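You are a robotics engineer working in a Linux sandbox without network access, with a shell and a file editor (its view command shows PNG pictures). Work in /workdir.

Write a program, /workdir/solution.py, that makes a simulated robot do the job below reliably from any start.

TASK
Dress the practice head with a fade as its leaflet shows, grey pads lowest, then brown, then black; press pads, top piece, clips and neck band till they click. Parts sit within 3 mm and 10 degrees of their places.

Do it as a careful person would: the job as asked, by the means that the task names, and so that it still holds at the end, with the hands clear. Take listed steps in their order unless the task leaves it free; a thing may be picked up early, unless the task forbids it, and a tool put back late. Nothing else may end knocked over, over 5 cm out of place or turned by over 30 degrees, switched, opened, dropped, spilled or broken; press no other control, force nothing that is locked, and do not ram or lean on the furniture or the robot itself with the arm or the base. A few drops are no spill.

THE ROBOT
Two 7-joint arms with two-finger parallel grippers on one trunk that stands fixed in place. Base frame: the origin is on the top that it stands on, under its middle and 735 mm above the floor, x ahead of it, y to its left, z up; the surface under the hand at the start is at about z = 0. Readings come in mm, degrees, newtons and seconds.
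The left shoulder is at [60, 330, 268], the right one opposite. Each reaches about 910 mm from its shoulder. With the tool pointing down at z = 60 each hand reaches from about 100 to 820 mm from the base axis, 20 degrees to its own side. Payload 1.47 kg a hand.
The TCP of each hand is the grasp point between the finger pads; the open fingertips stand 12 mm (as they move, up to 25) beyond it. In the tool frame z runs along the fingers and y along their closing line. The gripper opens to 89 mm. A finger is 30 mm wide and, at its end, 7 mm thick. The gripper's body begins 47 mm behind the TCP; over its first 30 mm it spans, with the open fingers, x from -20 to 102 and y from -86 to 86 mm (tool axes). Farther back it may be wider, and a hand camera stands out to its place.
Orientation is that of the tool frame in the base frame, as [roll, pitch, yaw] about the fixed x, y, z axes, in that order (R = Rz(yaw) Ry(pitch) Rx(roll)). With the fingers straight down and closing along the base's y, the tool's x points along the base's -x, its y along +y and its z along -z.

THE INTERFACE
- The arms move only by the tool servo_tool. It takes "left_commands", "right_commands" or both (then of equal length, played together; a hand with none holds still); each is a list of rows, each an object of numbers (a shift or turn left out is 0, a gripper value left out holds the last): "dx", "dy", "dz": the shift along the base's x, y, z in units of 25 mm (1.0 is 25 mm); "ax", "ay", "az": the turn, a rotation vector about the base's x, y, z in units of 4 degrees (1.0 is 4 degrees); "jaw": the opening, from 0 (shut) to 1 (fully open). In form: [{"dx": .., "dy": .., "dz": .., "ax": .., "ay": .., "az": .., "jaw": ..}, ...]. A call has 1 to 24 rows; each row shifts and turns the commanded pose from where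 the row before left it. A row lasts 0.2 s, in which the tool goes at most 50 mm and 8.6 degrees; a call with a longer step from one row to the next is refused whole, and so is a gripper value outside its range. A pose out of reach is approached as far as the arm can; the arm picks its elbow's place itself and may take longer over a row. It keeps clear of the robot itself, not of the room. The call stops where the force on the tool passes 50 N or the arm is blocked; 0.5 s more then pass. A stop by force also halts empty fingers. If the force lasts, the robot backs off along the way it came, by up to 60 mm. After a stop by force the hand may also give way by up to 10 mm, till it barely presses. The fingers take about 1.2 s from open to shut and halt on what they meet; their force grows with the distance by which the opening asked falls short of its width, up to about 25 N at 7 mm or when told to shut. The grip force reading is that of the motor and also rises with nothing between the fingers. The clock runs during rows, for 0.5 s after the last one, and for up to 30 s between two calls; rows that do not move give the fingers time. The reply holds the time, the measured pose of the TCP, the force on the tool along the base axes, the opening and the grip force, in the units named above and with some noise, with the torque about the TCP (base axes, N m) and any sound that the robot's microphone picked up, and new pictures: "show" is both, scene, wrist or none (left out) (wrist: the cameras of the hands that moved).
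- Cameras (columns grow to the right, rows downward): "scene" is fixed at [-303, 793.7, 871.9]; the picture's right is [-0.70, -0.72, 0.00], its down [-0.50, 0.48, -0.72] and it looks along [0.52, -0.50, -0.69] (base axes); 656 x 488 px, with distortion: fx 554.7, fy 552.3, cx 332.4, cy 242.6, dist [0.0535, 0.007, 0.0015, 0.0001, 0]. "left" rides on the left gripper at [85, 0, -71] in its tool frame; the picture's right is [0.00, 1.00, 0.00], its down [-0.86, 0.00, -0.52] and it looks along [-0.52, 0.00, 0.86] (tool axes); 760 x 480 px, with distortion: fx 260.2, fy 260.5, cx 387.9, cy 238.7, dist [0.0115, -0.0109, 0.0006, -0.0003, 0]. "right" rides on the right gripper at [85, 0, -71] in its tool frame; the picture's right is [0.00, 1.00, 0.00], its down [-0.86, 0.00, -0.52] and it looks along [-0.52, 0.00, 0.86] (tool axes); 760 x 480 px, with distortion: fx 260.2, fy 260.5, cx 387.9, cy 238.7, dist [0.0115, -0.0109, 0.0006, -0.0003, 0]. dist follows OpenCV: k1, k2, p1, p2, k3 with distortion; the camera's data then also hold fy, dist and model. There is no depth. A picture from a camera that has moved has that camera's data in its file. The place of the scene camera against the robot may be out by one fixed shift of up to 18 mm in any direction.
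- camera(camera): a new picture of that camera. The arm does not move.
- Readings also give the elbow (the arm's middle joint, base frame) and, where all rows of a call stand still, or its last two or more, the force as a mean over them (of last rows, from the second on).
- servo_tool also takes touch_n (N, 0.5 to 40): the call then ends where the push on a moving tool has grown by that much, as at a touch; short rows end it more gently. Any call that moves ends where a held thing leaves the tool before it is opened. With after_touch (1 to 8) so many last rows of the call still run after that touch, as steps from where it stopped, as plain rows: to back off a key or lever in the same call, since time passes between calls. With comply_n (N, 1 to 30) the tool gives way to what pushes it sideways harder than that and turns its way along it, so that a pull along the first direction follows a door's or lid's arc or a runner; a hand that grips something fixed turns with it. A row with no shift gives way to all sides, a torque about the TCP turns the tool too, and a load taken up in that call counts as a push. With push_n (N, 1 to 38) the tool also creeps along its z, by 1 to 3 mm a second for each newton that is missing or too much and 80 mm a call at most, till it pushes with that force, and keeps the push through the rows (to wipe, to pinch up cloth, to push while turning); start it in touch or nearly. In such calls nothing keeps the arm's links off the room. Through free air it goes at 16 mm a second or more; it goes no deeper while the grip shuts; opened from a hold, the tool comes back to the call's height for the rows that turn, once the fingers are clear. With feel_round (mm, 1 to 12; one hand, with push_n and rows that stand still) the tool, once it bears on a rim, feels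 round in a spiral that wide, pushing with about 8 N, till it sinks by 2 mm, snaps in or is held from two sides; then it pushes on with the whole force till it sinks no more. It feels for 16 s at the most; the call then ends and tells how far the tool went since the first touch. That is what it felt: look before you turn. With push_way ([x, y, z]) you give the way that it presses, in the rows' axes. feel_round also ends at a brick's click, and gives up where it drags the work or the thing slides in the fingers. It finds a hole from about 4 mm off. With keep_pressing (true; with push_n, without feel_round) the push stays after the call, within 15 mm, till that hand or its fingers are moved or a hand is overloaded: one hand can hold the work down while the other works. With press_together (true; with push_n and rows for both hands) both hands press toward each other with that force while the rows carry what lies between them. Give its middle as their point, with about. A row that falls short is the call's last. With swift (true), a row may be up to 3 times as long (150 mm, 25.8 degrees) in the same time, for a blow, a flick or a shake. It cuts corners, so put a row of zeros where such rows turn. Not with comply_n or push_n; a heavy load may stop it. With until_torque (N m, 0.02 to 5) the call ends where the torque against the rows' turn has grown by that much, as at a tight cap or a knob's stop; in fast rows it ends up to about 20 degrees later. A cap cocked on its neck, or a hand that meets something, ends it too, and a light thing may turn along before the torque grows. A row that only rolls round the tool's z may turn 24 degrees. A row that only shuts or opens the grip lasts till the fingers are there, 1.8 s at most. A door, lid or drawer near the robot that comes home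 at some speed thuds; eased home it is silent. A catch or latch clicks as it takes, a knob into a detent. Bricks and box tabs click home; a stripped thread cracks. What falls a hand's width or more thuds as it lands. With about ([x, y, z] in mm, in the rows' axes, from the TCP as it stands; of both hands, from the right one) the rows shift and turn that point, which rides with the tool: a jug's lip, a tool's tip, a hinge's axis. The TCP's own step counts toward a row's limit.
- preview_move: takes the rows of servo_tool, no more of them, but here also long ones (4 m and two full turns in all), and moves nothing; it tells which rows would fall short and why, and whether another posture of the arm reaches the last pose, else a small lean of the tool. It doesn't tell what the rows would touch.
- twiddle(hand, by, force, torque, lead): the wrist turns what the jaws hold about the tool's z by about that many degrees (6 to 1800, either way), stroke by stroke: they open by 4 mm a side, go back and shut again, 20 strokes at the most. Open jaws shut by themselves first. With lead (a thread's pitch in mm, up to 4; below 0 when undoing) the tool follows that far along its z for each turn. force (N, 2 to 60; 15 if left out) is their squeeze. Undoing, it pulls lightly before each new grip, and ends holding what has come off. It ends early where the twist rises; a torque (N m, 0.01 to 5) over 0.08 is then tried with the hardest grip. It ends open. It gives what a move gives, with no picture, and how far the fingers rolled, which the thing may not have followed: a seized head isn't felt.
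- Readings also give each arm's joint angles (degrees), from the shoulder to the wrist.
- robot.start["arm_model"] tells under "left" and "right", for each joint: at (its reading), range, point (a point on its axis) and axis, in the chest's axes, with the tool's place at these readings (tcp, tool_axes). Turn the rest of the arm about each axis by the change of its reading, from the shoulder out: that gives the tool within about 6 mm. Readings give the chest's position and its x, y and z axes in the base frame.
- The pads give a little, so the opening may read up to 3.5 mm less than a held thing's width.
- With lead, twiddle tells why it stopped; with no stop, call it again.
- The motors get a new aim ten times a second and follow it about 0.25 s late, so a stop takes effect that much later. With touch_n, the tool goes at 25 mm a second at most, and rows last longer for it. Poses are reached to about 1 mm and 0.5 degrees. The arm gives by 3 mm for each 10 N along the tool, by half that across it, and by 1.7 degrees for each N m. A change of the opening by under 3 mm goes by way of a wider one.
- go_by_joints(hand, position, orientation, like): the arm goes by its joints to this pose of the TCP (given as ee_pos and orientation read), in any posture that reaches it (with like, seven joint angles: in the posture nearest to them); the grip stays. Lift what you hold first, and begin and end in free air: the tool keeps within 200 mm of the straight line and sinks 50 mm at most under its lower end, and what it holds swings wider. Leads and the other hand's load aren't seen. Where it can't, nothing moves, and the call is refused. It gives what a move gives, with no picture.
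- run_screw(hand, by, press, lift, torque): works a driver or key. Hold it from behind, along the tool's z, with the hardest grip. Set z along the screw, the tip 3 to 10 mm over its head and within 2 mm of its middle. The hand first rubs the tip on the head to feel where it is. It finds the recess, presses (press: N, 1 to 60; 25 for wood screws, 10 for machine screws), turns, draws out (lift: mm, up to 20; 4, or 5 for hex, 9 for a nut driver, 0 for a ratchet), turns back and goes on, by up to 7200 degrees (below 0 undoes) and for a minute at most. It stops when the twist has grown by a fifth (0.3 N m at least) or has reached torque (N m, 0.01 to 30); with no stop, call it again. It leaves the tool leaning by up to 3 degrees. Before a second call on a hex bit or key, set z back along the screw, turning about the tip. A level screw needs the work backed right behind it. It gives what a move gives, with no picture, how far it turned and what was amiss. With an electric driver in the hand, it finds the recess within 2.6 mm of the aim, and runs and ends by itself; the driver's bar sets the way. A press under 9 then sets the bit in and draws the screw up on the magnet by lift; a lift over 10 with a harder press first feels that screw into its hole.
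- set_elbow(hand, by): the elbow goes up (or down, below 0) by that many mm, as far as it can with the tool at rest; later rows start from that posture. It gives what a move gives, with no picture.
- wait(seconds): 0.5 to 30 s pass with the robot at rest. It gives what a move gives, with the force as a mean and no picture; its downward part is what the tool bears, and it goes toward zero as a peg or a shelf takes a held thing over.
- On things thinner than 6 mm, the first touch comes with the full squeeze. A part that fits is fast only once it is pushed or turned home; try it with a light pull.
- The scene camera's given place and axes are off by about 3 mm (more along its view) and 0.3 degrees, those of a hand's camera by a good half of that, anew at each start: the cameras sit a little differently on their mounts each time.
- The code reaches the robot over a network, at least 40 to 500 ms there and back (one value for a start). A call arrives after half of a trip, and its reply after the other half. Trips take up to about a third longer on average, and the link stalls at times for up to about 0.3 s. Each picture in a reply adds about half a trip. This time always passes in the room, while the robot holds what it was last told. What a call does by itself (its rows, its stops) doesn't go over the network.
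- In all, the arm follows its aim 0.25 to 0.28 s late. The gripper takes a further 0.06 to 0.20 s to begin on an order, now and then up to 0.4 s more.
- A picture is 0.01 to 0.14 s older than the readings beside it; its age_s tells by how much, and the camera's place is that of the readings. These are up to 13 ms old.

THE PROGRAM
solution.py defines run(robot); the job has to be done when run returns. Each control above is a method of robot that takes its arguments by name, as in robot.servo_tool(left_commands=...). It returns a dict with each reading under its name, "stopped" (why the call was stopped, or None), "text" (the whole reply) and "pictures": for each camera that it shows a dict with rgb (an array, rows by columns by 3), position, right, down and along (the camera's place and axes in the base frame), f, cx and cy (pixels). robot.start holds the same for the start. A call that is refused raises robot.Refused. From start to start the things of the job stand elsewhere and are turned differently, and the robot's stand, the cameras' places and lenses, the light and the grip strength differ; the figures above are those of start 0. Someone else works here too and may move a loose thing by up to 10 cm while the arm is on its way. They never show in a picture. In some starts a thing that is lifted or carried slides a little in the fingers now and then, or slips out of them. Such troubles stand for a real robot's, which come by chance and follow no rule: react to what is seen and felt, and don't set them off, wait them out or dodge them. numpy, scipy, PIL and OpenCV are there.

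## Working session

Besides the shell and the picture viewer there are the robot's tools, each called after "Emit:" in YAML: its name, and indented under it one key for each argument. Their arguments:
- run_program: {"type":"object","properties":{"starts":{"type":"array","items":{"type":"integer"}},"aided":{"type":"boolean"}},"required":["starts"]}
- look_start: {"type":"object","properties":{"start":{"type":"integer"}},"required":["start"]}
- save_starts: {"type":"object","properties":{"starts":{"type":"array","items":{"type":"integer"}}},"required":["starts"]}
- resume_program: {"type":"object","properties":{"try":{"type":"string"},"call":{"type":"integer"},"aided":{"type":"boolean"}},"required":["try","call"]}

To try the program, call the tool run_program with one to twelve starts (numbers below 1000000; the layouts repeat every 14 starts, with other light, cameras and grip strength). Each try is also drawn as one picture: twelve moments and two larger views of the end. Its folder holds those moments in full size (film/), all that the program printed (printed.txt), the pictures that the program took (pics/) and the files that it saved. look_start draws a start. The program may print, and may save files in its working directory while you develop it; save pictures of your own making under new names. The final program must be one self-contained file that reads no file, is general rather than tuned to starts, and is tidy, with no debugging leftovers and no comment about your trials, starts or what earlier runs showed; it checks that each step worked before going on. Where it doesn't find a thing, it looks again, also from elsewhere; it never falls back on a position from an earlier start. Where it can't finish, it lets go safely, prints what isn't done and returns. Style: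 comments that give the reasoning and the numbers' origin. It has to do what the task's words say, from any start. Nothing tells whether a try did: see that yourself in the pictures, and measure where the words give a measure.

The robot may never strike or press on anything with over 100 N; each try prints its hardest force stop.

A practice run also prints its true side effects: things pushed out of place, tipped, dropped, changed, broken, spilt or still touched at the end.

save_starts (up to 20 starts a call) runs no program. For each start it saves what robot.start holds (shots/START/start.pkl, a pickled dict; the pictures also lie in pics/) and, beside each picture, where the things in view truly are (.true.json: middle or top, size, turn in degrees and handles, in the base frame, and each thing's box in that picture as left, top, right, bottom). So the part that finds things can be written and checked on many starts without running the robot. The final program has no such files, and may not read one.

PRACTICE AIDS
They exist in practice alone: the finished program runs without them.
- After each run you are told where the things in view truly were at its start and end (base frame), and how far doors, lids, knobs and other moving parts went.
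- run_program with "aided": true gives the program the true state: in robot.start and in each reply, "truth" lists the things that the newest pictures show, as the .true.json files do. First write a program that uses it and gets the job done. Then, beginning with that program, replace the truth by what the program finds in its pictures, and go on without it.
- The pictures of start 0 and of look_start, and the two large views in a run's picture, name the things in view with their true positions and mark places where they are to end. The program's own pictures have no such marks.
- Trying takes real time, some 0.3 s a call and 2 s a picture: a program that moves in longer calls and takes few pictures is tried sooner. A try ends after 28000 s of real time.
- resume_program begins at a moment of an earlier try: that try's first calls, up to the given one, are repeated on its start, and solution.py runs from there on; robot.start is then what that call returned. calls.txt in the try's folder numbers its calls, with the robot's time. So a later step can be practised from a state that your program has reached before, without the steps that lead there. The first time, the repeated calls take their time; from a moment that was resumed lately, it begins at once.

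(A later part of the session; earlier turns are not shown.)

```bash
cd /workdir; cmp lib.py solution.py && echo same; wc -l solution.py; ls runs/041_start90/pics | tail -12; ls runs/041_start93/pics | tail -12; cat dev.py
```

```text
same
2369 solution.py
448_left.json
448_left.png
456_left.json
456_left.png
460_left.json
460_left.png
463_left.json
463_left.png
469_left.json
469_left.png
472_left.json
472_left.png
488_right.json
488_right.png
497_right.json
497_right.png
502_right.json
502_right.png
505_right.json
505_right.png
510_right.json
510_right.png
513_right.json
513_right.png
from devlib import *
import pickle,time,geo
from scipy.optimize import least_squares
np.set_printoptions(precision=2,suppress=True,linewidth=200)
def outline_ix(view,W,spacing=2.):
    """outline with linear weights on flattened corners"""
    # trick: recover (piece,a,b,share) by tagging
    flat=view.project(W); origin,far=flat.min((0,1))-3,flat.max((0,1))+3; zoom=4.
    mask=np.zeros(np.ceil((far-origin)*zoom).astype(int)[::-1],np.uint8); edges=[]
    for index,corners in enumerate(flat):
        hull=cv2.convexHull(corners.astype(np.float32),returnPoints=False).ravel()
        cv2.fillConvexPoly(mask,np.round((corners[hull]-origin)*zoom).astype(np.int32),1)
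        edges.append(np.c_[np.full(len(hull),index),hull,np.roll(hull,-1)])
    piece,a,b=np.concatenate(edges).T; way=flat[piece,b]-flat[piece,a]; ends=np.cumsum(norm(way,axis=1)); marks=np.arange(spacing/2,ends[-1],spacing); edge=np.searchsorted(ends,marks)
    piece,a,b,way=piece[edge],a[edge],b[edge],way[edge]; length=norm(way,axis=1,keepdims=True); share=1-(ends[edge]-marks)[:,None]/length; normals=way[:,::-1]*[1,-1]/length
    beyond=np.round((flat[piece,a]+share*way-origin)*zoom+1.8*normals).astype(int); free=mask[beyond[:,1],beyond[:,0]]==0
    piece,a,b,share=piece[free],a[free],b[free],share[free]
    return (lambda W:W[piece,a]*(1-share)+W[piece,b]*share),normals[free]
def shapefit(V,model,x,find,spread,Ls=(7,5,4,3,3,3)):
    """model(x,i)->world pieces for view i"""
    x=np.array(x,float); x0=x.copy()
    for L in Ls:
        O=[]
        for i,v in enumerate(V):
            W=model(x,i); g,n=outline_ix(v,W); uv=v.project(g(W)); t=find(v,uv,n,L); ok=np.isfinite(t)&(sample(v.own_hand(),uv[None],1)[0]==0); O.append((i,v,g,ok,uv+n*t[:,None],n))
        res=lambda d:np.concatenate([((v.project(g(model(x0+d,i)))-q)*n).sum(1)[ok] for i,v,g,ok,q,n in O])
        x=x0+adjust(res,x-x0,np.array(spread,float),L/6)
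    print(x,'med',np.median(abs(res(x-x0))).round(2)); return x,O
def crop(v,pts,extra=None,sz=420,gamma=.6,margin=20,text=None):
    c=(pts.min(0)+pts.max(0))/2; S=sz/(np.ptp(pts,axis=0).max()+margin)
    M=np.array([[S,0,sz/2-c[0]*S],[0,S,sz/2-c[1]*S]]); im=cv2.warpAffine(v.rgb[...,::-1].copy(),M,(sz,sz),flags=cv2.INTER_CUBIC); im=(255*(im.clip(0,255)/255)**gamma).astype(np.uint8)
    for u in pts: cv2.circle(im,tuple(np.round(M@[*u,1]).astype(int).tolist()),1 if sz>250 else 0,(0,0,255),-1)
    if extra is not None:
        for u in extra: cv2.circle(im,tuple(np.round(M@[*u,1]).astype(int).tolist()),0,(0,255,0),-1)
    if text: cv2.putText(im,text,(3,12),0,.4,(0,255,255),1)
    return im
def sheet(ims,cols=4,out='v/a.jpg'):
    ims=list(ims)
    while len(ims)%cols: ims.append(ims[0]*0)
    cv2.imwrite(out,np.vstack([np.hstack(ims[i:i+cols]) for i in range(0,len(ims),cols)]))
def cells(G): return np.array([G[i:i+2,j:j+2].reshape(8,3) for i in range(G.shape[0]-1) for j in range(G.shape[1]-1)])
NAMES={'stubble pad':'grey','short hair pad':'brown','long hair pad':'black','top hair piece':'top','orange claw clip':'orange','pink claw clip':'pink','neck band':'band'}
def truth_part(t):
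    k=KINDS[NAMES[t['name']]]; p=turn('z',t['yaw'])@k.lying; c=carry(p,(k.low+k.high)/2)
    return Part(k,shift(t['centre'][0]-c[0],t['centre'][1]-c[1])@p)
def mkview(P,skew=None):
    v=View(P,P['skew'] if skew is None else skew,P['gap']); v.P=P; return v
CENTRE={'grey':(0,-1.9,2.4),'brown':(0,0,4.6),'black':(0,1.9,7),'top':(0,17.4,4.6),'orange':(0,0,1.7),'pink':(0,0,1.7),'band':(0,0,-23.6)}
def truth_part(t):
    k=KINDS[NAMES[t['name']]]; p=turn('z',t['yaw'])@k.lying; c=carry(p,CENTRE[k.name])
    return Part(k,shift(t['centre'][0]-c[0],t['centre'][1]-c[1])@p)
def arms_of(s,gap=88):
    out=[]
    for h in HANDS:
        a=Arm(s,h); c,r=a.balls(np.array(s[h+'_joint angles'])*a.sign,hand_balls(gap)); out.append(np.c_[c[0],r])
    return out
def err(p,truth):
    T=[truth_part(t) for t in truth if NAMES.get(t['name'])==p.kind.name]
    if not T: return np.full(3,999.)
    t=min(T,key=lambda t:norm(t.pose[:3,3]-p.pose[:3,3])); e=carry(inverse(t.pose),p.pose[:3,3]); a=wrap(heading(p.pose)-heading(t.pose))
    if p.kind.symmetric: a=wrap(2*a)/2
    return np.r_[e[:2],a]
import glob
def run_dir(n): return glob.glob('/workdir/runs/%03d_start%s'%(int(str(n).split('.')[0]),(str(n)+'.*').split('.')[1]))[0]
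def views(n,only=''):
    d=run_dir(n); out={}
    for P in pickle.load(open(d+'/log.pkl','rb')):
        if re.search(only,P['name']):
            P['rgb']=cv2.imread(f"{d}/{P['name']}.png")[...,::-1].copy(); v=View(P,P['skew'],P['gap'],P['arms']); v.P=P; v.tag=P['name']; out[P['name']]=v
    return out
def room_of(v):
    r=Room(); r.head,r.leaflet=v.P['head'],v.P['leaflet']; r.parts=[Part(ALL[n],p) for n,p in v.P['parts']]; r.fallen=v.P.get('fallen',{}); r.wanted={s.kind for s in STEPS[v.P['step']:]}; return r
def drawn(u,kind,pose,sz=250,text=None,margin=20):
    return crop(u,u.project(carry(pose,outline(u,kind.pieces,pose,3)[0])),sz=sz,text=text or u.tag,margin=margin)
def planners(v,k=0):
    s=pickle.load(open(f'/workdir/shots/{k}/start.pkl','rb')); room=room_of(v); H=[Planner(s,n,room) for n in HANDS]; H[0].other,H[1].other=H[1],H[0]
    for h,q in zip(H,v.P['joints']): h.joints=q; h.head=room.head; h.gap=88
    return room,H
def tkind(t):
    n=NAMES[t['name']]; a=t.get('tilt',0)
    if a<30: return KINDS[n]
    K=[k for k in OVERTURNED if k.name==n and abs(np.degrees(np.arccos((k.lying@k.turned)[2,2].clip(-1,1)))-a)<15]
    return K[0] if K else None
def kname(k): return k.name+{1:'',0:'/side',-1:'/over'}[round(k.turned[2,2])]+'T'*bool(k.lying[2,2]<.9) if k else 'odd'
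def judge(p,truth):
    c=carry(p.pose@p.kind.turned,CENTRE[p.kind.name]); T=[t for t in truth if t['name'] in NAMES]
    if not T: return None,999,0
    t=min(T,key=lambda t:norm((t['centre']-c)[:2])); return tkind(t),norm((t['centre']-c)[:2]),t
ALL={kname(k):k for k in [*KINDS.values(),*OVERTURNED]}
import json,os
def pics(run,only=''):
    out={}
    for f in sorted(glob.glob(f'/workdir/runs/{run}/pics/*.png')):
        n=os.path.basename(f)[:-4]
        if 'scene' in n or not re.search(only,n): continue
        P=json.load(open(f[:-3]+'json')); P['rgb']=cv2.imread(f)[...,::-1].copy(); v=View(P,gap=88); v.tag=n; v.P=P; out[n]=v
    return out
HEADS={0:(374.5,145),1:(374.5,445),2:(375,45),6:(375,45),13:(375,45),3:(375,-5),9:(375,-5),4:(325,-105),11:(325,-105),5:(375,-155),7:(375,-155),8:(375,-55),10:(375,-55),12:(375,-55)}
def all_starts():
    """number -> folder with 000 pics"""
    out={}
    for d in sorted(glob.glob('/workdir/runs/0[23]*_start*')):
        if os.path.exists(d+'/pics/000_left.png') and os.path.exists(d+'/pics/000_scene.png'): out[int(d.split('start')[1])]=d
    for d in glob.glob('/workdir/shots/*'): out[int(os.path.basename(d))]=d
    return dict(sorted(out.items()))
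def pic(d,n):
    P=json.load(open(f'{d}/pics/{n}.json')); P['rgb']=cv2.imread(f'{d}/pics/{n}.png')[...,::-1].copy(); v=View(P,gap=88); v.tag=n; v.P=P; return v
```

```bash
cd /workdir; python - <<'E'
import cv2,glob,numpy as np
ims=[]
for r in ('041_start90','041_start93'):
    fs=[f for f in sorted(glob.glob(f'runs/{r}/pics/*.png')) if 'scene' not in f][-2:]
    for f in fs:
        im=cv2.imread(f); cv2.putText(im,f[5:],(5,15),0,.5,(0,255,255),1); ims.append(im)
cv2.imwrite('v/a.jpg',np.vstack([np.hstack(ims[:2]),np.hstack(ims[2:])]))
E
cat runs/041_start90/printed.txt; echo; cat runs/041_start93/printed.txt
```

```text
Setback: the neck band has slid too deep into the fingers.
The head is dressed.

The head is dressed.
```

View /workdir/v/a.jpg

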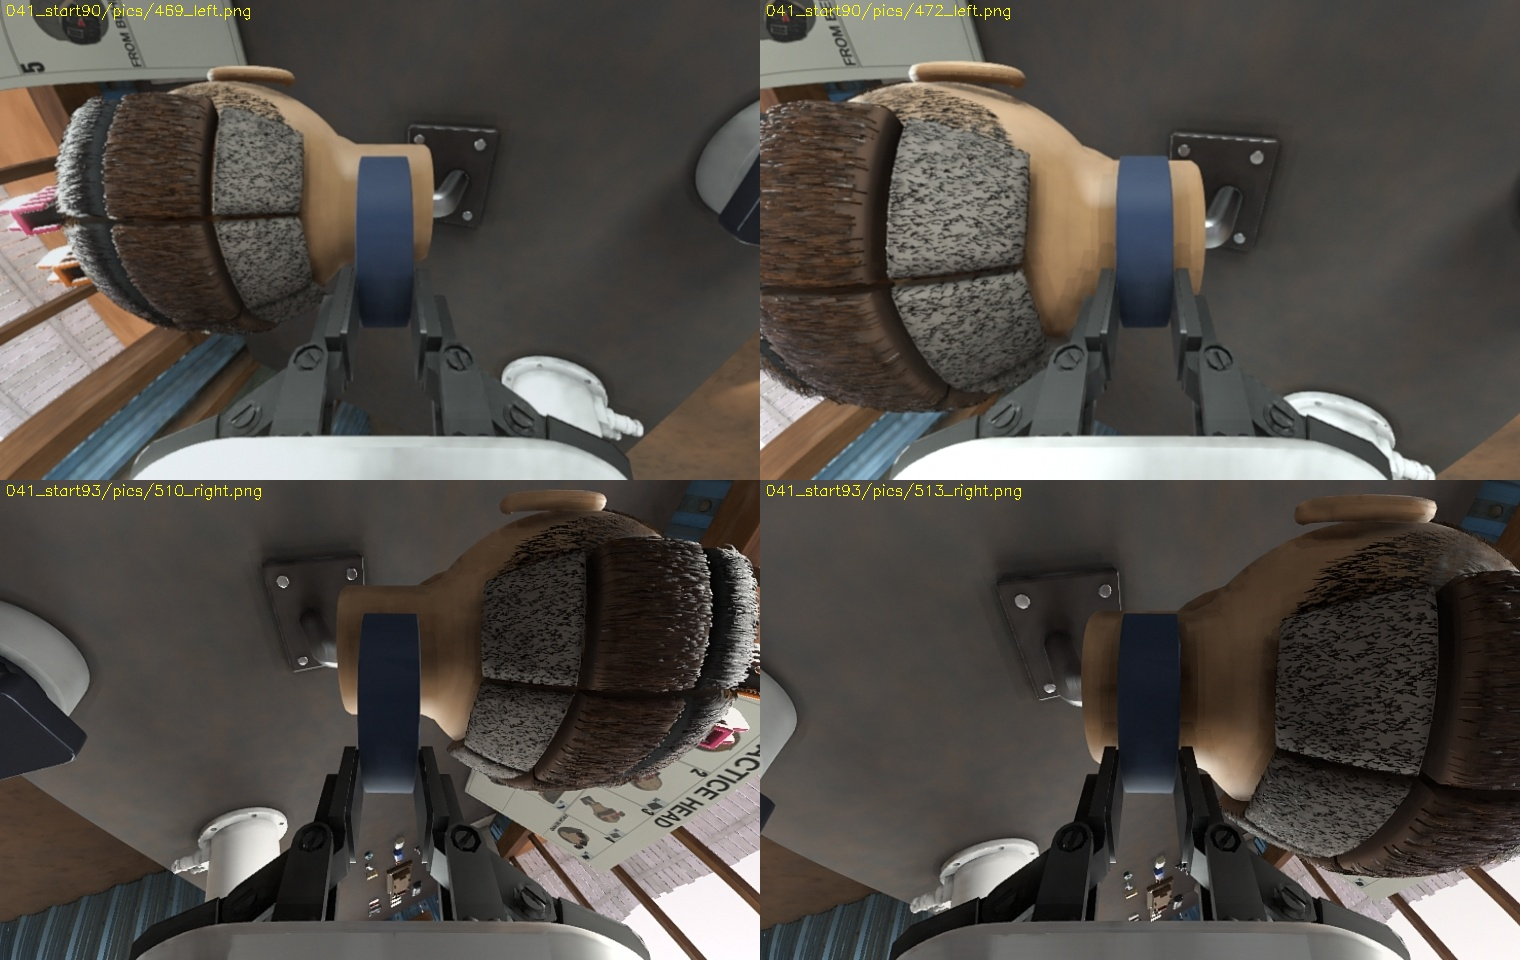

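```bash
cd /workdir; python - <<'E'
import cv2,glob,numpy as np
ims=[]
fs=[f for f in sorted(glob.glob('runs/041_start90/pics/*.png')) if 'scene' not in f][-26:-14]
fs2=[f for f in sorted(glob.glob('runs/041_start93/pics/*.png')) if 'scene' not in f][24:48:2]
for f in fs+fs2:
    im=cv2.resize(cv2.imread(f),(380,240),interpolation=cv2.INTER_AREA); cv2.putText(im,f[9:],(5,15),0,.45,(0,255,255),1); ims.append(im)
cv2.imwrite('v/a.jpg',np.vstack([np.hstack(ims[i:i+4]) for i in range(0,24,4)]))
E
```

```text
(no output)
```

View /workdir/v/a.jpg

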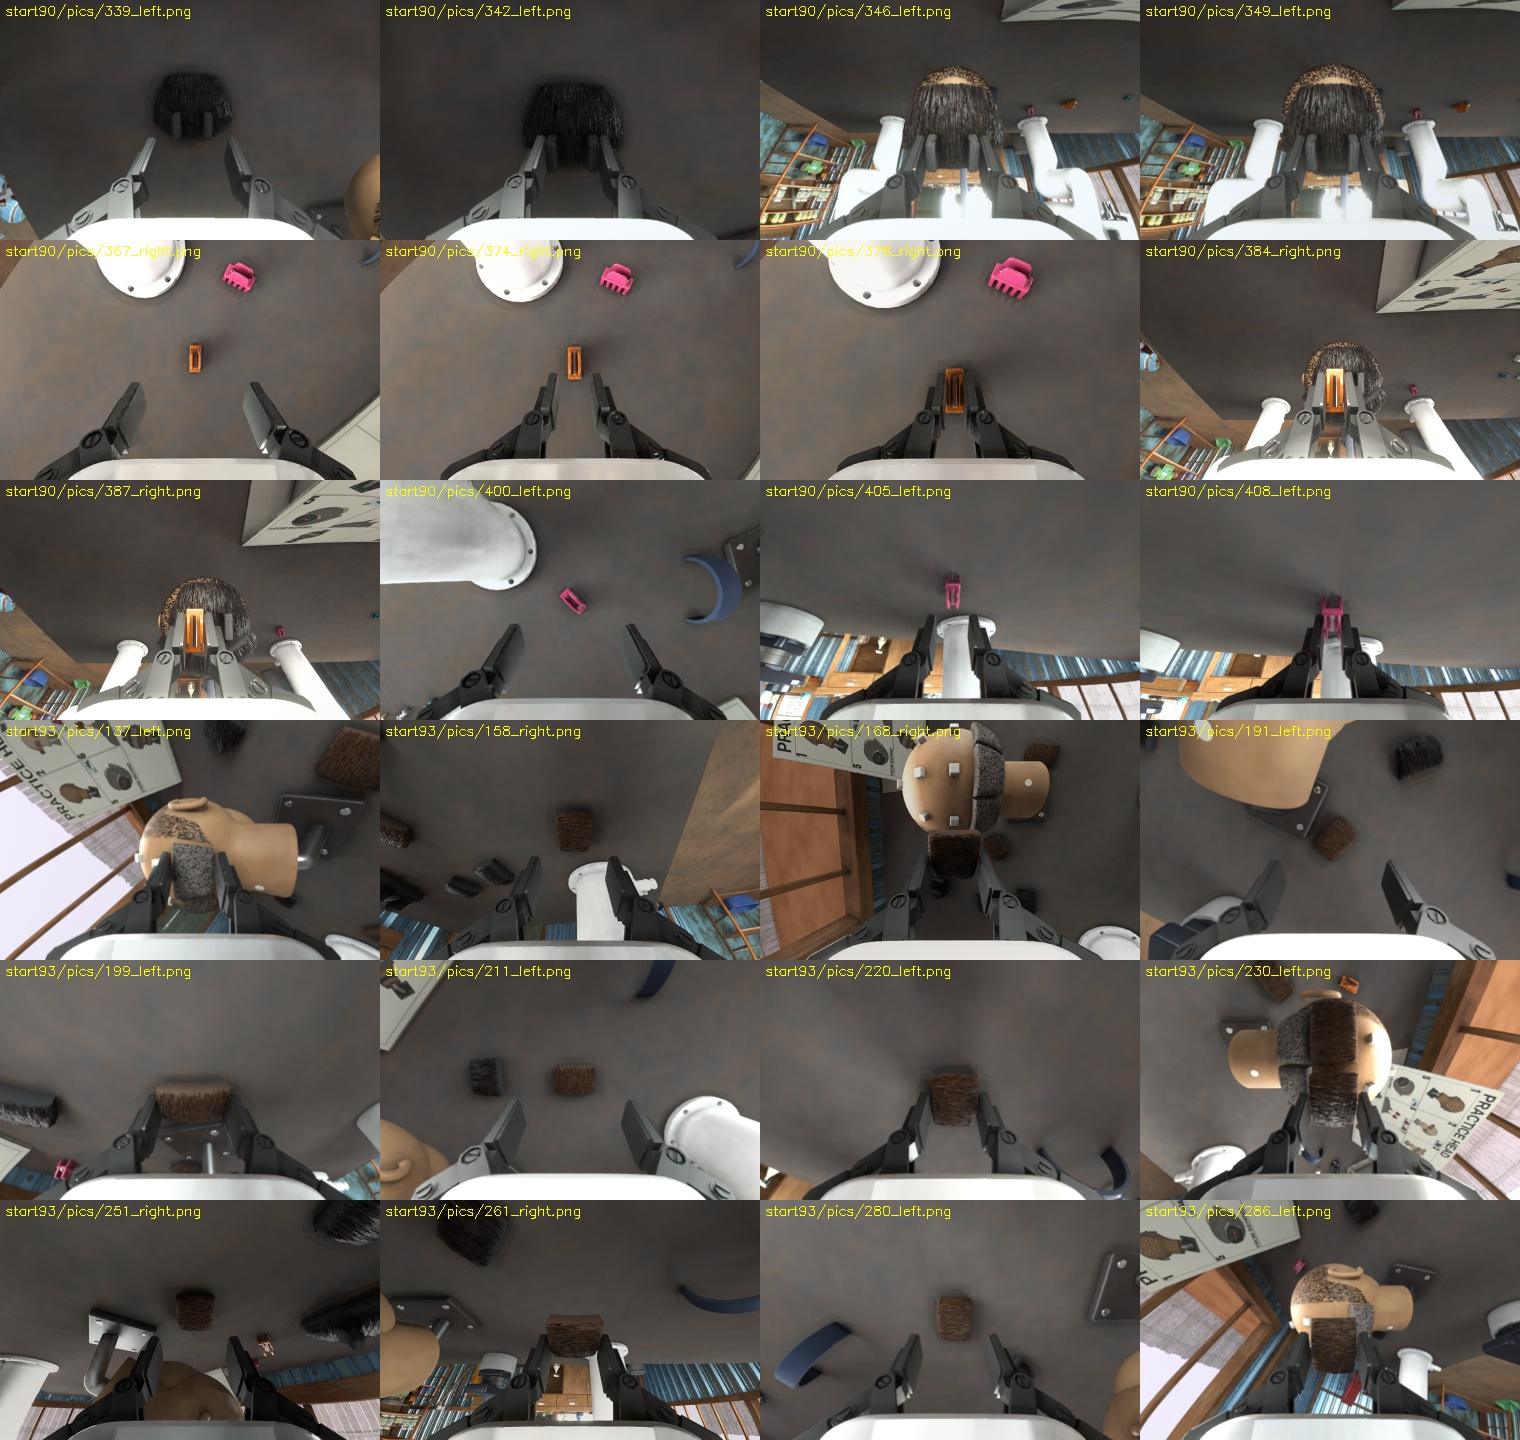

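Emit:
run_program:
  starts: [100,101,104,105,106,107,108,109,110,111,112,113]

```text
start 100: the program ran to its end; ended at 1020 s after 466 calls; force stops 0; side effects: none; picture: runs/042_start100/film.png
truly, at the start (base frame, mm): stubble pad middle [85.0, 159.0, 7.0], turned 25.0 degrees; stubble pad middle [388.0, 425.0, 7.0], turned -43.0 degrees; stubble pad middle [411.0, -175.0, 7.0], turned -101.0 degrees; short hair pad middle [112.0, 470.0, 10.0], turned 63.0 degrees; short hair pad middle [229.0, 154.0, 10.0], turned -83.0 degrees; short hair pad middle [140.0, 24.0, 10.0], turned -76.0 degrees; long hair pad middle [268.0, 335.0, 11.0], turned -82.0 degrees; long hair pad middle [319.0, 167.0, 11.0], turned -101.0 degrees; long hair pad middle [167.0, -196.0, 11.0], turned -89.0 degrees; top hair piece middle [458.0, 232.0, 24.0], turned -86.0 degrees; orange claw clip middle [502.0, 107.0, 15.0], turned 158.0 degrees; pink claw clip middle [372.0, -72.0, 15.0], turned -48.0 degrees; neck band middle [440.0, -286.0, 28.0], turned -50.0 degrees
truly, at the end (base frame, mm): short hair pad middle [340.0, 45.0, 221.0], turned 89.0 degrees; short hair pad middle [348.0, 102.0, 203.0], turned -106.0 degrees; short hair pad middle [348.0, -12.0, 203.0], turned 106.0 degrees; long hair pad middle [386.0, 45.0, 230.0], turned -89.0 degrees; long hair pad middle [392.0, -6.0, 213.0], turned -74.0 degrees; long hair pad middle [392.0, 97.0, 213.0], turned -106.0 degrees; top hair piece middle [450.0, 45.0, 192.0], turned -90.0 degrees; orange claw clip middle [458.0, 65.0, 227.0], turned -91.0 degrees; pink claw clip middle [458.0, 25.0, 227.0], turned -90.0 degrees; neck band middle [266.0, 45.0, 117.0], turned 90.0 degrees
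Setback: the grey pad is no longer where it was.
Setback: the grey pad didn't show clearly where it was expected.
The head is dressed.

start 101: the program ran to its end; ended at 1261 s after 632 calls; force stops 0; side effects: none; picture: runs/042_start101/film.png
truly, at the start (base frame, mm): stubble pad middle [144.0, 168.0, 7.0], turned 84.0 degrees; stubble pad middle [483.0, 368.0, 7.0], turned 179.0 degrees; stubble pad middle [414.0, -115.0, 7.0], turned 0.0 degrees; short hair pad middle [273.0, 245.0, 10.0], turned -75.0 degrees; short hair pad middle [378.0, 178.0, 10.0], turned -111.0 degrees; short hair pad middle [194.0, -104.0, 10.0], turned 91.0 degrees; long hair pad middle [329.0, 377.0, 11.0], turned -65.0 degrees; long hair pad middle [396.0, 276.0, 11.0], turned -76.0 degrees; long hair pad middle [279.0, -289.0, 11.0], turned -78.0 degrees; top hair piece middle [529.0, 225.0, 24.0], turned -72.0 degrees; orange claw clip middle [374.0, -309.0, 15.0], turned 84.0 degrees; pink claw clip middle [305.0, -371.0, 15.0], turned 102.0 degrees; neck band middle [554.0, 83.0, 28.0], turned -32.0 degrees
truly, at the end (base frame, mm): stubble pad middle [305.0, -5.0, 194.0], turned -90.0 degrees; stubble pad middle [312.0, 45.0, 178.0], turned -106.0 degrees; stubble pad middle [312.0, -55.0, 178.0], turned -74.0 degrees; short hair pad middle [348.0, 52.0, 203.0], turned -107.0 degrees; short hair pad middle [348.0, -62.0, 203.0], turned 106.0 degrees; short hair pad middle [340.0, -5.0, 221.0], turned 90.0 degrees; long hair pad middle [392.0, -56.0, 213.0], turned -73.0 degrees; long hair pad middle [392.0, 47.0, 213.0], turned -106.0 degrees; long hair pad middle [386.0, -5.0, 230.0], turned -91.0 degrees; top hair piece middle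 [450.0, -5.0, 192.0], turned -90.0 degrees; orange claw clip middle [458.0, 15.0, 227.0], turned 90.0 degrees; pink claw clip middle [458.0, -25.0, 227.0], turned -90.0 degrees; neck band middle [266.0, -5.0, 117.0], turned 90.0 degrees
Setback: the grey pad is no longer where it was.
Setback: the grey pad didn't show clearly where it was expected.
Setback: the fingers didn't get hold of the grey pad.
Setback: no hand can get at the grey pad.
Setback: the fingers didn't get hold of the grey pad.
Setback: the fingers didn't get hold of the grey pad.
Setback: the fingers didn't get hold of the grey pad.
Setback: no hand can get at the grey pad.
Setback: the fingers didn't get hold of the grey pad.
Setback: the grey pad slipped out of the fingers.
Setback: the black pad slipped out of the fingers.
Setback: the other hand didn't get hold of the black pad.
The head is dressed.

start 104: the program ran to its end; ended at 1098 s after 553 calls; force stops 0; side effects: none; picture: runs/042_start104/film.png
truly, at the start (base frame, mm): stubble pad middle [162.0, 438.0, 7.0], turned -118.0 degrees; stubble pad middle [294.0, 410.0, 7.0], turned 72.0 degrees; stubble pad middle [392.0, -308.0, 7.0], turned -164.0 degrees; short hair pad middle [71.0, 171.0, 10.0], turned 47.0 degrees; short hair pad middle [548.0, 26.0, 10.0], turned -65.0 degrees; short hair pad middle [431.0, -191.0, 10.0], turned 23.0 degrees; long hair pad middle [270.0, 292.0, 11.0], turned -64.0 degrees; long hair pad middle [380.0, 240.0, 11.0], turned -68.0 degrees; long hair pad middle [258.0, -169.0, 11.0], turned -109.0 degrees; top hair piece middle [510.0, 279.0, 24.0], turned -99.0 degrees; orange claw clip middle [225.0, -380.0, 15.0], turned 46.0 degrees; pink claw clip middle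 [183.0, -255.0, 15.0], turned -70.0 degrees; neck band middle [250.0, -69.0, 28.0], turned 165.0 degrees
truly, at the end (base frame, mm): stubble pad middle [312.0, -5.0, 178.0], turned -74.0 degrees; stubble pad middle [305.0, 45.0, 194.0], turned -90.0 degrees; short hair pad middle [340.0, 45.0, 221.0], turned -88.0 degrees; short hair pad middle [348.0, -12.0, 203.0], turned 106.0 degrees; long hair pad middle [392.0, -6.0, 213.0], turned -74.0 degrees; long hair pad middle [386.0, 45.0, 230.0], turned -90.0 degrees; top hair piece middle [450.0, 45.0, 192.0], turned -90.0 degrees; orange claw clip middle [458.0, 65.0, 227.0], turned -90.0 degrees; pink claw clip middle [458.0, 25.0, 227.0], turned 90.0 degrees; neck band middle [266.0, 45.0, 117.0], turned 90.0 degrees
Setback: the neck band slipped out of the fingers.
Setback: the neck band touched something above the table.
Setback: the neck band slipped out of the fingers.
The head is dressed.

start 105: the program ran to its end; ended at 922 s after 446 calls; force stops 0; side effects: none; picture: runs/042_start105/film.png
truly, at the start (base frame, mm): stubble pad middle [350.0, -33.0, 7.0], turned 141.0 degrees; stubble pad middle [274.0, 86.0, 7.0], turned -130.0 degrees; stubble pad middle [412.0, -438.0, 7.0], turned 72.0 degrees; short hair pad middle [100.0, 16.0, 10.0], turned -1.0 degrees; short hair pad middle [564.0, -174.0, 10.0], turned 27.0 degrees; short hair pad middle [205.0, -315.0, 10.0], turned 30.0 degrees; long hair pad middle [240.0, 225.0, 11.0], turned -106.0 degrees; long hair pad middle [377.0, 73.0, 11.0], turned -103.0 degrees; long hair pad middle [222.0, -417.0, 11.0], turned -112.0 degrees; top hair piece middle [483.0, -39.0, 24.0], turned -92.0 degrees; orange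 claw clip middle [218.0, -498.0, 15.0], turned -41.0 degrees; pink claw clip middle [318.0, -495.0, 15.0], turned 93.0 degrees; neck band middle [363.0, -353.0, 28.0], turned -7.0 degrees
truly, at the end (base frame, mm): stubble pad middle [312.0, -205.0, 178.0], turned -74.0 degrees; stubble pad middle [312.0, -105.0, 178.0], turned -107.0 degrees; stubble pad middle [305.0, -155.0, 194.0], turned -90.0 degrees; short hair pad middle [348.0, -98.0, 203.0], turned 74.0 degrees; short hair pad middle [348.0, -212.0, 203.0], turned 107.0 degrees; short hair pad middle [340.0, -155.0, 221.0], turned 90.0 degrees; long hair pad middle [386.0, -155.0, 230.0], turned -90.0 degrees; long hair pad middle [392.0, -103.0, 213.0], turned -106.0 degrees; long hair pad middle [392.0, -206.0, 213.0], turned -73.0 degrees; top hair piece middle [450.0, -155.0, 192.0], turned -90.0 degrees; orange claw clip middle [458.0, -135.0, 227.0], turned -90.0 degrees; pink claw clip middle [458.0, -175.0, 227.0], turned -90.0 degrees; neck band middle [266.0, -155.0, 117.0], turned 90.0 degrees
Setback: the grey pad is no longer where it was.
Setback: the grey pad didn't show clearly where it was expected.
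The head is dressed.

start 106: the program ran to its end; ended at 1029 s after 466 calls; force stops 0; side effects: none; picture: runs/042_start106/film.png
truly, at the start (base frame, mm): stubble pad middle [154.0, 46.0, 7.0], turned 153.0 degrees; stubble pad middle [401.0, 378.0, 7.0], turned -163.0 degrees; stubble pad middle [325.0, -454.0, 7.0], turned -23.0 degrees; short hair pad middle [117.0, 213.0, 10.0], turned -151.0 degrees; short hair pad middle [358.0, 65.0, 10.0], turned -110.0 degrees; short hair pad middle [285.0, -310.0, 10.0], turned 155.0 degrees; long hair pad middle [278.0, 217.0, 11.0], turned -80.0 degrees; long hair pad middle [360.0, 201.0, 11.0], turned -90.0 degrees; long hair pad middle [197.0, -196.0, 11.0], turned -58.0 degrees; top hair piece middle [488.0, 196.0, 24.0], turned -56.0 degrees; orange claw clip middle [435.0, -400.0, 15.0], turned -147.0 degrees; pink claw clip middle [75.0, -224.0, 15.0], turned 134.0 degrees; neck band middle [319.0, -194.0, 28.0], turned 168.0 degrees
truly, at the end (base frame, mm): stubble pad middle [312.0, -5.0, 178.0], turned -106.0 degrees; stubble pad middle [305.0, -55.0, 194.0], turned -90.0 degrees; stubble pad middle [312.0, -105.0, 178.0], turned -73.0 degrees; short hair pad middle [340.0, -55.0, 221.0], turned -91.0 degrees; short hair pad middle [348.0, -112.0, 203.0], turned -72.0 degrees; short hair pad middle [348.0, 2.0, 203.0], turned -105.0 degrees; long hair pad middle [392.0, -3.0, 213.0], turned -106.0 degrees; long hair pad middle [392.0, -107.0, 213.0], turned -75.0 degrees; long hair pad middle [386.0, -55.0, 230.0], turned -90.0 degrees; top hair piece middle [450.0, -55.0, 192.0], turned -90.0 degrees; orange claw clip middle [458.0, -35.0, 227.0], turned -90.0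 degrees; pink claw clip middle [458.0, -75.0, 227.0], turned -89.0 degrees; neck band middle [266.0, -55.0, 117.0], turned 90.0 degrees
Setback: the brown pad is no longer where it was.
The head is dressed.

start 107: the program ran to its end; ended at 1019 s after 498 calls; force stops 0; side effects: none; picture: runs/042_start107/film.png
truly, at the start (base frame, mm): stubble pad middle [224.0, 391.0, 7.0], turned -32.0 degrees; stubble pad middle [368.0, 364.0, 7.0], turned -36.0 degrees; stubble pad middle [565.0, 95.0, 7.0], turned 167.0 degrees; short hair pad middle [73.0, 188.0, 10.0], turned -107.0 degrees; short hair pad middle [310.0, 110.0, 10.0], turned -57.0 degrees; short hair pad middle [220.0, -99.0, 10.0], turned 161.0 degrees; long hair pad middle [235.0, 238.0, 11.0], turned -88.0 degrees; long hair pad middle [335.0, 266.0, 11.0], turned -70.0 degrees; long hair pad middle [376.0, -148.0, 11.0], turned -44.0 degrees; top hair piece middle [483.0, 222.0, 24.0], turned -104.0 degrees; orange claw clip middle [461.0, 108.0, 15.0], turned -111.0 degrees; pink claw clip middle [537.0, 15.0, 15.0], turned 141.0 degrees; neck band middle [330.0, -436.0, 28.0], turned 136.0 degrees
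truly, at the end (base frame, mm): stubble pad middle [312.0, 45.0, 178.0], turned -106.0 degrees; stubble pad middle [305.0, -5.0, 194.0], turned -90.0 degrees; stubble pad middle [312.0, -55.0, 178.0], turned -74.0 degrees; short hair pad middle [348.0, 52.0, 203.0], turned -106.0 degrees; short hair pad middle [348.0, -62.0, 203.0], turned 107.0 degrees; short hair pad middle [340.0, -5.0, 221.0], turned 90.0 degrees; long hair pad middle [386.0, -5.0, 230.0], turned -91.0 degrees; long hair pad middle [392.0, 47.0, 213.0], turned -106.0 degrees; long hair pad middle [392.0, -57.0, 213.0], turned -74.0 degrees; top hair piece middle [450.0, -5.0, 192.0], turned -90.0 degrees; orange claw clip middle [458.0, 15.0, 227.0], turned 90.0 degrees; pink claw clip middle [458.0, -25.0, 227.0], turned -90.0 degrees; neck band middle [266.0, -5.0, 117.0], turned -90.0 degrees
Setback: the grey pad is no longer where it was.
Setback: the grey pad didn't show clearly where it was expected.
Setback: the right arm stopped: stopped (right hand): the arm was blocked (arm near the robot's body); the commanded pose is now the measured one.
The head is dressed.

start 108: the program ran to its end; ended at 1240 s after 572 calls; force stops 0; side effects: none; picture: runs/042_start108/film.png
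truly, at the start (base frame, mm): stubble pad middle [170.0, -133.0, 7.0], turned -69.0 degrees; stubble pad middle [423.0, 349.0, 7.0], turned 141.0 degrees; stubble pad middle [377.0, -198.0, 7.0], turned -123.0 degrees; short hair pad middle [197.0, 48.0, 10.0], turned 172.0 degrees; short hair pad middle [529.0, 20.0, 10.0], turned -34.0 degrees; short hair pad middle [147.0, -253.0, 10.0], turned -1.0 degrees; long hair pad middle [271.0, 297.0, 11.0], turned -78.0 degrees; long hair pad middle [292.0, 144.0, 11.0], turned -111.0 degrees; long hair pad middle [292.0, -195.0, 11.0], turned -109.0 degrees; top hair piece middle [485.0, 197.0, 24.0], turned -96.0 degrees; orange claw clip middle [411.0, -344.0, 15.0], turned -165.0 degrees; pink claw clip middle [349.0, -373.0, 15.0], turned 43.0 degrees; neck band middle [233.0, -484.0, 28.0], turned -134.0 degrees
truly, at the end (base frame, mm): stubble pad middle [305.0, -55.0, 194.0], turned -90.0 degrees; stubble pad middle [312.0, -5.0, 178.0], turned -106.0 degrees; stubble pad middle [312.0, -105.0, 178.0], turned -74.0 degrees; short hair pad middle [348.0, 2.0, 203.0], turned 74.0 degrees; short hair pad middle [340.0, -55.0, 221.0], turned -91.0 degrees; short hair pad middle [348.0, -112.0, 203.0], turned -74.0 degrees; long hair pad middle [386.0, -55.0, 230.0], turned -90.0 degrees; long hair pad middle [392.0, -3.0, 213.0], turned -106.0 degrees; long hair pad middle [392.0, -106.0, 213.0], turned -74.0 degrees; top hair piece middle [450.0, -55.0, 192.0], turned -90.0 degrees; orange claw clip middle [458.0, -35.0, 227.0], turned -90.0 degrees; pink claw clip middle [458.0, -75.0, 227.0], turned -90.0 degrees; neck band middle [266.0, -55.0, 117.0], turned 90.0 degrees
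Setback: the fingers didn't get hold of the brown pad.
Setback: the black pad is no longer where it was.
Setback: the black pad didn't show clearly where it was expected.
Setback: the pink clip slipped out of the fingers.
Setback: the right arm stopped: stopped (right hand): the held thing left the tool; the commanded pose is now the measured one.
The head is dressed.

start 109: the program ran to its end; ended at 781 s after 426 calls; force stops 0; side effects: none; picture: runs/042_start109/film.png
truly, at the start (base frame, mm): stubble pad middle [250.0, 336.0, 7.0], turned 146.0 degrees; stubble pad middle [99.0, -2.0, 7.0], turned -118.0 degrees; stubble pad middle [201.0, -471.0, 7.0], turned -69.0 degrees; short hair pad middle [361.0, 309.0, 10.0], turned -78.0 degrees; short hair pad middle [100.0, 87.0, 10.0], turned -81.0 degrees; short hair pad middle [302.0, -486.0, 10.0], turned -89.0 degrees; long hair pad middle [213.0, 207.0, 11.0], turned -95.0 degrees; long hair pad middle [218.0, 10.0, 11.0], turned -104.0 degrees; long hair pad middle [222.0, -372.0, 11.0], turned -87.0 degrees; top hair piece middle [501.0, 116.0, 24.0], turned -61.0 degrees; orange claw clip middle [404.0, -432.0, 15.0], turned 103.0 degrees; neck band middle [371.0, -368.0, 28.0], turned -175.0 degrees
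truly, at the end (base frame, mm): stubble pad middle [255.0, -105.0, 194.0], turned -90.0 degrees; stubble pad middle [262.0, -155.0, 178.0], turned -73.0 degrees; stubble pad middle [262.0, -55.0, 178.0], turned -106.0 degrees; short hair pad middle [298.0, -48.0, 203.0], turned -106.0 degrees; short hair pad middle [290.0, -105.0, 221.0], turned -90.0 degrees; short hair pad middle [298.0, -162.0, 203.0], turned -74.0 degrees; long hair pad middle [342.0, -53.0, 213.0], turned -106.0 degrees; long hair pad middle [342.0, -156.0, 213.0], turned -74.0 degrees; long hair pad middle [336.0, -105.0, 230.0], turned -90.0 degrees; top hair piece middle [400.0, -105.0, 192.0], turned -90.0 degrees; orange claw clip middle [408.0, -85.0, 227.0], turned -90.0 degrees; pink claw clip middle [408.0, -125.0, 227.0], turned 90.0 degrees; neck band middle [216.0, -105.0, 117.0], turned -90.0 degrees
The head is dressed.

start 110: the program ran to its end; ended at 1091 s after 502 calls; force stops 0; side effects: none; picture: runs/042_start110/film.png
truly, at the start (base frame, mm): stubble pad middle [79.0, 235.0, 7.0], turned 53.0 degrees; stubble pad middle [435.0, 352.0, 7.0], turned 32.0 degrees; stubble pad middle [209.0, 111.0, 7.0], turned -19.0 degrees; short hair pad middle [352.0, 179.0, 10.0], turned -116.0 degrees; short hair pad middle [606.0, 9.0, 10.0], turned 166.0 degrees; short hair pad middle [116.0, -100.0, 10.0], turned -63.0 degrees; long hair pad middle [278.0, 297.0, 11.0], turned -99.0 degrees; long hair pad middle [309.0, 72.0, 11.0], turned -121.0 degrees; long hair pad middle [219.0, -310.0, 11.0], turned -49.0 degrees; top hair piece middle [504.0, 208.0, 24.0], turned -83.0 degrees; orange claw clip middle [393.0, -349.0, 15.0], turned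 -171.0 degrees; pink claw clip middle [150.0, -199.0, 15.0], turned -111.0 degrees; neck band middle [342.0, -304.0, 28.0], turned 87.0 degrees
truly, at the end (base frame, mm): stubble pad middle [312.0, -105.0, 178.0], turned -74.0 degrees; stubble pad middle [305.0, -55.0, 194.0], turned -90.0 degrees; stubble pad middle [312.0, -5.0, 178.0], turned -106.0 degrees; short hair pad middle [348.0, 2.0, 203.0], turned -106.0 degrees; short hair pad middle [348.0, -112.0, 203.0], turned 105.0 degrees; short hair pad middle [340.0, -55.0, 221.0], turned -90.0 degrees; long hair pad middle [392.0, -3.0, 213.0], turned -106.0 degrees; long hair pad middle [392.0, -107.0, 213.0], turned -73.0 degrees; long hair pad middle [386.0, -55.0, 230.0], turned -90.0 degrees; top hair piece middle [450.0, -55.0, 192.0], turned -90.0 degrees; orange claw clip middle [458.0, -35.0, 227.0], turned 90.0 degrees; pink claw clip middle [458.0, -75.0, 227.0], turned 90.0 degrees; neck band middle [266.0, -55.0, 117.0], turned -90.0 degrees
Setback: the grey pad slipped out of the fingers.
Setback: the brown pad is no longer where it was.
Setback: the brown pad didn't show clearly where it was expected.
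The head is dressed.

start 111: the program ran to its end; ended at 962 s after 512 calls; force stops 0; side effects: none; picture: runs/042_start111/film.png
truly, at the start (base frame, mm): stubble pad middle [161.0, 236.0, 7.0], turned 70.0 degrees; stubble pad middle [301.0, 440.0, 7.0], turned -6.0 degrees; stubble pad middle [157.0, -60.0, 7.0], turned -129.0 degrees; short hair pad middle [52.0, 204.0, 10.0], turned 144.0 degrees; short hair pad middle [274.0, 182.0, 10.0], turned 65.0 degrees; short hair pad middle [373.0, -309.0, 10.0], turned 146.0 degrees; long hair pad middle [236.0, 325.0, 11.0], turned -83.0 degrees; long hair pad middle [366.0, 187.0, 11.0], turned -101.0 degrees; long hair pad middle [253.0, -198.0, 11.0], turned -96.0 degrees; top hair piece middle [484.0, 217.0, 24.0], turned -80.0 degrees; orange claw clip middle [111.0, -198.0, 15.0], turned 39.0 degrees; pink claw clip middle [194.0, -282.0, 15.0], turned -18.0 degrees; neck band middle [334.0, -104.0, 28.0], turned -71.0 degrees
truly, at the end (base frame, mm): stubble pad middle [305.0, 45.0, 194.0], turned -90.0 degrees; stubble pad middle [312.0, 95.0, 178.0], turned -106.0 degrees; stubble pad middle [312.0, -5.0, 178.0], turned -74.0 degrees; short hair pad middle [348.0, -12.0, 203.0], turned -74.0 degrees; short hair pad middle [348.0, 102.0, 203.0], turned -106.0 degrees; short hair pad middle [340.0, 45.0, 221.0], turned -90.0 degrees; long hair pad middle [386.0, 45.0, 230.0], turned -91.0 degrees; long hair pad middle [392.0, -7.0, 213.0], turned -73.0 degrees; long hair pad middle [392.0, 97.0, 213.0], turned -106.0 degrees; top hair piece middle [450.0, 45.0, 192.0], turned -90.0 degrees; orange claw clip middle [458.0, 65.0, 227.0], turned 90.0 degrees; pink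 claw clip middle [458.0, 25.0, 227.0], turned 90.0 degrees; neck band middle [266.0, 45.0, 117.0], turned 90.0 degrees
Setback: the grey pad is no longer where it was.
Setback: the grey pad didn't show clearly where it was expected.
The head is dressed.

start 112: the program ran to its end; ended at 1204 s after 535 calls; force stops 0; side effects: none; picture: runs/042_start112/film.png
truly, at the start (base frame, mm): stubble pad middle [247.0, 390.0, 7.0], turned 170.0 degrees; stubble pad middle [187.0, 598.0, 7.0], turned -143.0 degrees; stubble pad middle [451.0, -234.0, 7.0], turned -28.0 degrees; short hair pad middle [271.0, 251.0, 10.0], turned 158.0 degrees; short hair pad middle [364.0, 538.0, 10.0], turned 25.0 degrees; short hair pad middle [373.0, -22.0, 10.0], turned -154.0 degrees; long hair pad middle [134.0, 475.0, 11.0], turned -55.0 degrees; long hair pad middle [335.0, 421.0, 11.0], turned -106.0 degrees; long hair pad middle [122.0, -56.0, 11.0], turned -84.0 degrees; top hair piece middle [493.0, 365.0, 24.0], turned -105.0 degrees; orange claw clip middle [351.0, -125.0, 15.0], turned 6.0 degrees; pink claw clip middle [214.0, 34.0, 15.0], turned -72.0 degrees; neck band middle [256.0, -229.0, 28.0], turned 18.0 degrees
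truly, at the end (base frame, mm): stubble pad middle [312.0, 195.0, 178.0], turned -107.0 degrees; stubble pad middle [312.0, 95.0, 178.0], turned -74.0 degrees; stubble pad middle [305.0, 145.0, 194.0], turned -90.0 degrees; short hair pad middle [348.0, 88.0, 203.0], turned -73.0 degrees; short hair pad middle [347.0, 202.0, 203.0], turned 74.0 degrees; short hair pad middle [340.0, 145.0, 221.0], turned -90.0 degrees; long hair pad middle [392.0, 94.0, 213.0], turned -74.0 degrees; long hair pad middle [392.0, 197.0, 213.0], turned -105.0 degrees; long hair pad middle [386.0, 145.0, 230.0], turned -89.0 degrees; top hair piece middle [450.0, 145.0, 192.0], turned -91.0 degrees; orange claw clip middle [458.0, 165.0, 227.0], turned 90.0 degrees; pink claw clip middle [457.0, 125.0, 227.0], turned -90.0 degrees; neck band middle [266.0, 145.0, 117.0], turned -89.0 degrees
Setback: the brown pad is no longer where it was.
Setback: the brown pad didn't show clearly where it was expected.
Setback: the neck band has slid too deep into the fingers.
Setback: the neck band slipped out of the fingers.
The head is dressed.

start 113: the program ran to its end; ended at 791 s after 422 calls; force stops 0; side effects: none; picture: runs/042_start113/film.png
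truly, at the start (base frame, mm): stubble pad middle [77.0, 528.0, 7.0], turned -11.0 degrees; stubble pad middle [28.0, 636.0, 7.0], turned -161.0 degrees; stubble pad middle [402.0, 238.0, 7.0], turned -172.0 degrees; short hair pad middle [413.0, 845.0, 10.0], turned 95.0 degrees; short hair pad middle [254.0, 595.0, 10.0], turned 118.0 degrees; short hair pad middle [319.0, 323.0, 10.0], turned 17.0 degrees; long hair pad middle [256.0, 833.0, 11.0], turned -66.0 degrees; long hair pad middle [342.0, 700.0, 11.0], turned -124.0 degrees; long hair pad middle [292.0, 137.0, 11.0], turned -99.0 degrees; top hair piece middle [472.0, 556.0, 24.0], turned -81.0 degrees; orange claw clip middle [428.0, 314.0, 15.0], turned 116.0 degrees; pink claw clip middle [408.0, 163.0, 15.0], turned 35.0 degrees; neck band middle [132.0, 158.0, 28.0], turned 147.0 degrees; practice head leaflet middle [581.0, 112.0, 133.0], turned -93.0 degrees
truly, at the end (base frame, mm): stubble pad middle [305.0, 445.0, 194.0], turned -90.0 degrees; stubble pad middle [311.0, 495.0, 178.0], turned -106.0 degrees; stubble pad middle [311.0, 395.0, 178.0], turned -73.0 degrees; short hair pad middle [340.0, 445.0, 221.0], turned -89.0 degrees; short hair pad middle [347.0, 502.0, 203.0], turned 73.0 degrees; short hair pad middle [347.0, 388.0, 203.0], turned 108.0 degrees; long hair pad middle [385.0, 445.0, 230.0], turned -89.0 degrees; long hair pad middle [392.0, 497.0, 213.0], turned -106.0 degrees; long hair pad middle [392.0, 394.0, 213.0], turned -74.0 degrees; top hair piece middle [450.0, 445.0, 192.0], turned -90.0 degrees; orange claw clip middle [458.0, 465.0, 227.0], turned -90.0 degrees; pink claw clip middle [457.0, 425.0, 227.0], turned -90.0 degrees; neck band middle [265.0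, 445.0, 117.0], turned -90.0 degrees
The head is dressed.
```

```bash
cd /workdir; python - <<'E'
import cv2,glob,numpy as np
ims=[]
for r in ('042_start100','042_start104'):
    fs=[f for f in sorted(glob.glob(f'runs/{r}/pics/*.png')) if 'scene' not in f][-2:]
    for f in fs:
        im=cv2.imread(f); cv2.putText(im,f[5:],(5,15),0,.5,(0,255,255),1); ims.append(im)
cv2.imwrite('v/a.jpg',np.vstack([np.hstack(ims[:2]),np.hstack(ims[2:])]))
E
ls runs/042_start104/film; grep -n -i -B2 -A2 "blocked" runs/042_start107/calls.txt | cut -c1-400; grep -c -i "thud" runs/04[12]_start*/calls.txt
```

```text
00_0s.png
01_42s.png
02_105s.png
03_149s.png
04_188s.png
05_270s.png
06_339s.png
07_476s.png
08_592s.png
09_815s.png
10_954s.png
11_1098s.png
runs/041_start102/calls.txt:0
runs/041_start103/calls.txt:0
runs/041_start86/calls.txt:0
runs/041_start87/calls.txt:0
runs/041_start90/calls.txt:0
runs/041_start93/calls.txt:0
runs/041_start94/calls.txt:0
runs/041_start95/calls.txt:0
runs/041_start96/calls.txt:0
runs/041_start97/calls.txt:0
runs/041_start98/calls.txt:0
runs/041_start99/calls.txt:0
runs/042_start100/calls.txt:0
runs/042_start101/calls.txt:0
runs/042_start104/calls.txt:0
runs/042_start105/calls.txt:0
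runs/042_start106/calls.txt:0
runs/042_start107/calls.txt:0
runs/042_start108/calls.txt:0
runs/042_start109/calls.txt:0
runs/042_start110/calls.txt:0
runs/042_start111/calls.txt:0
runs/042_start112/calls.txt:0
runs/042_start113/calls.txt:0
```

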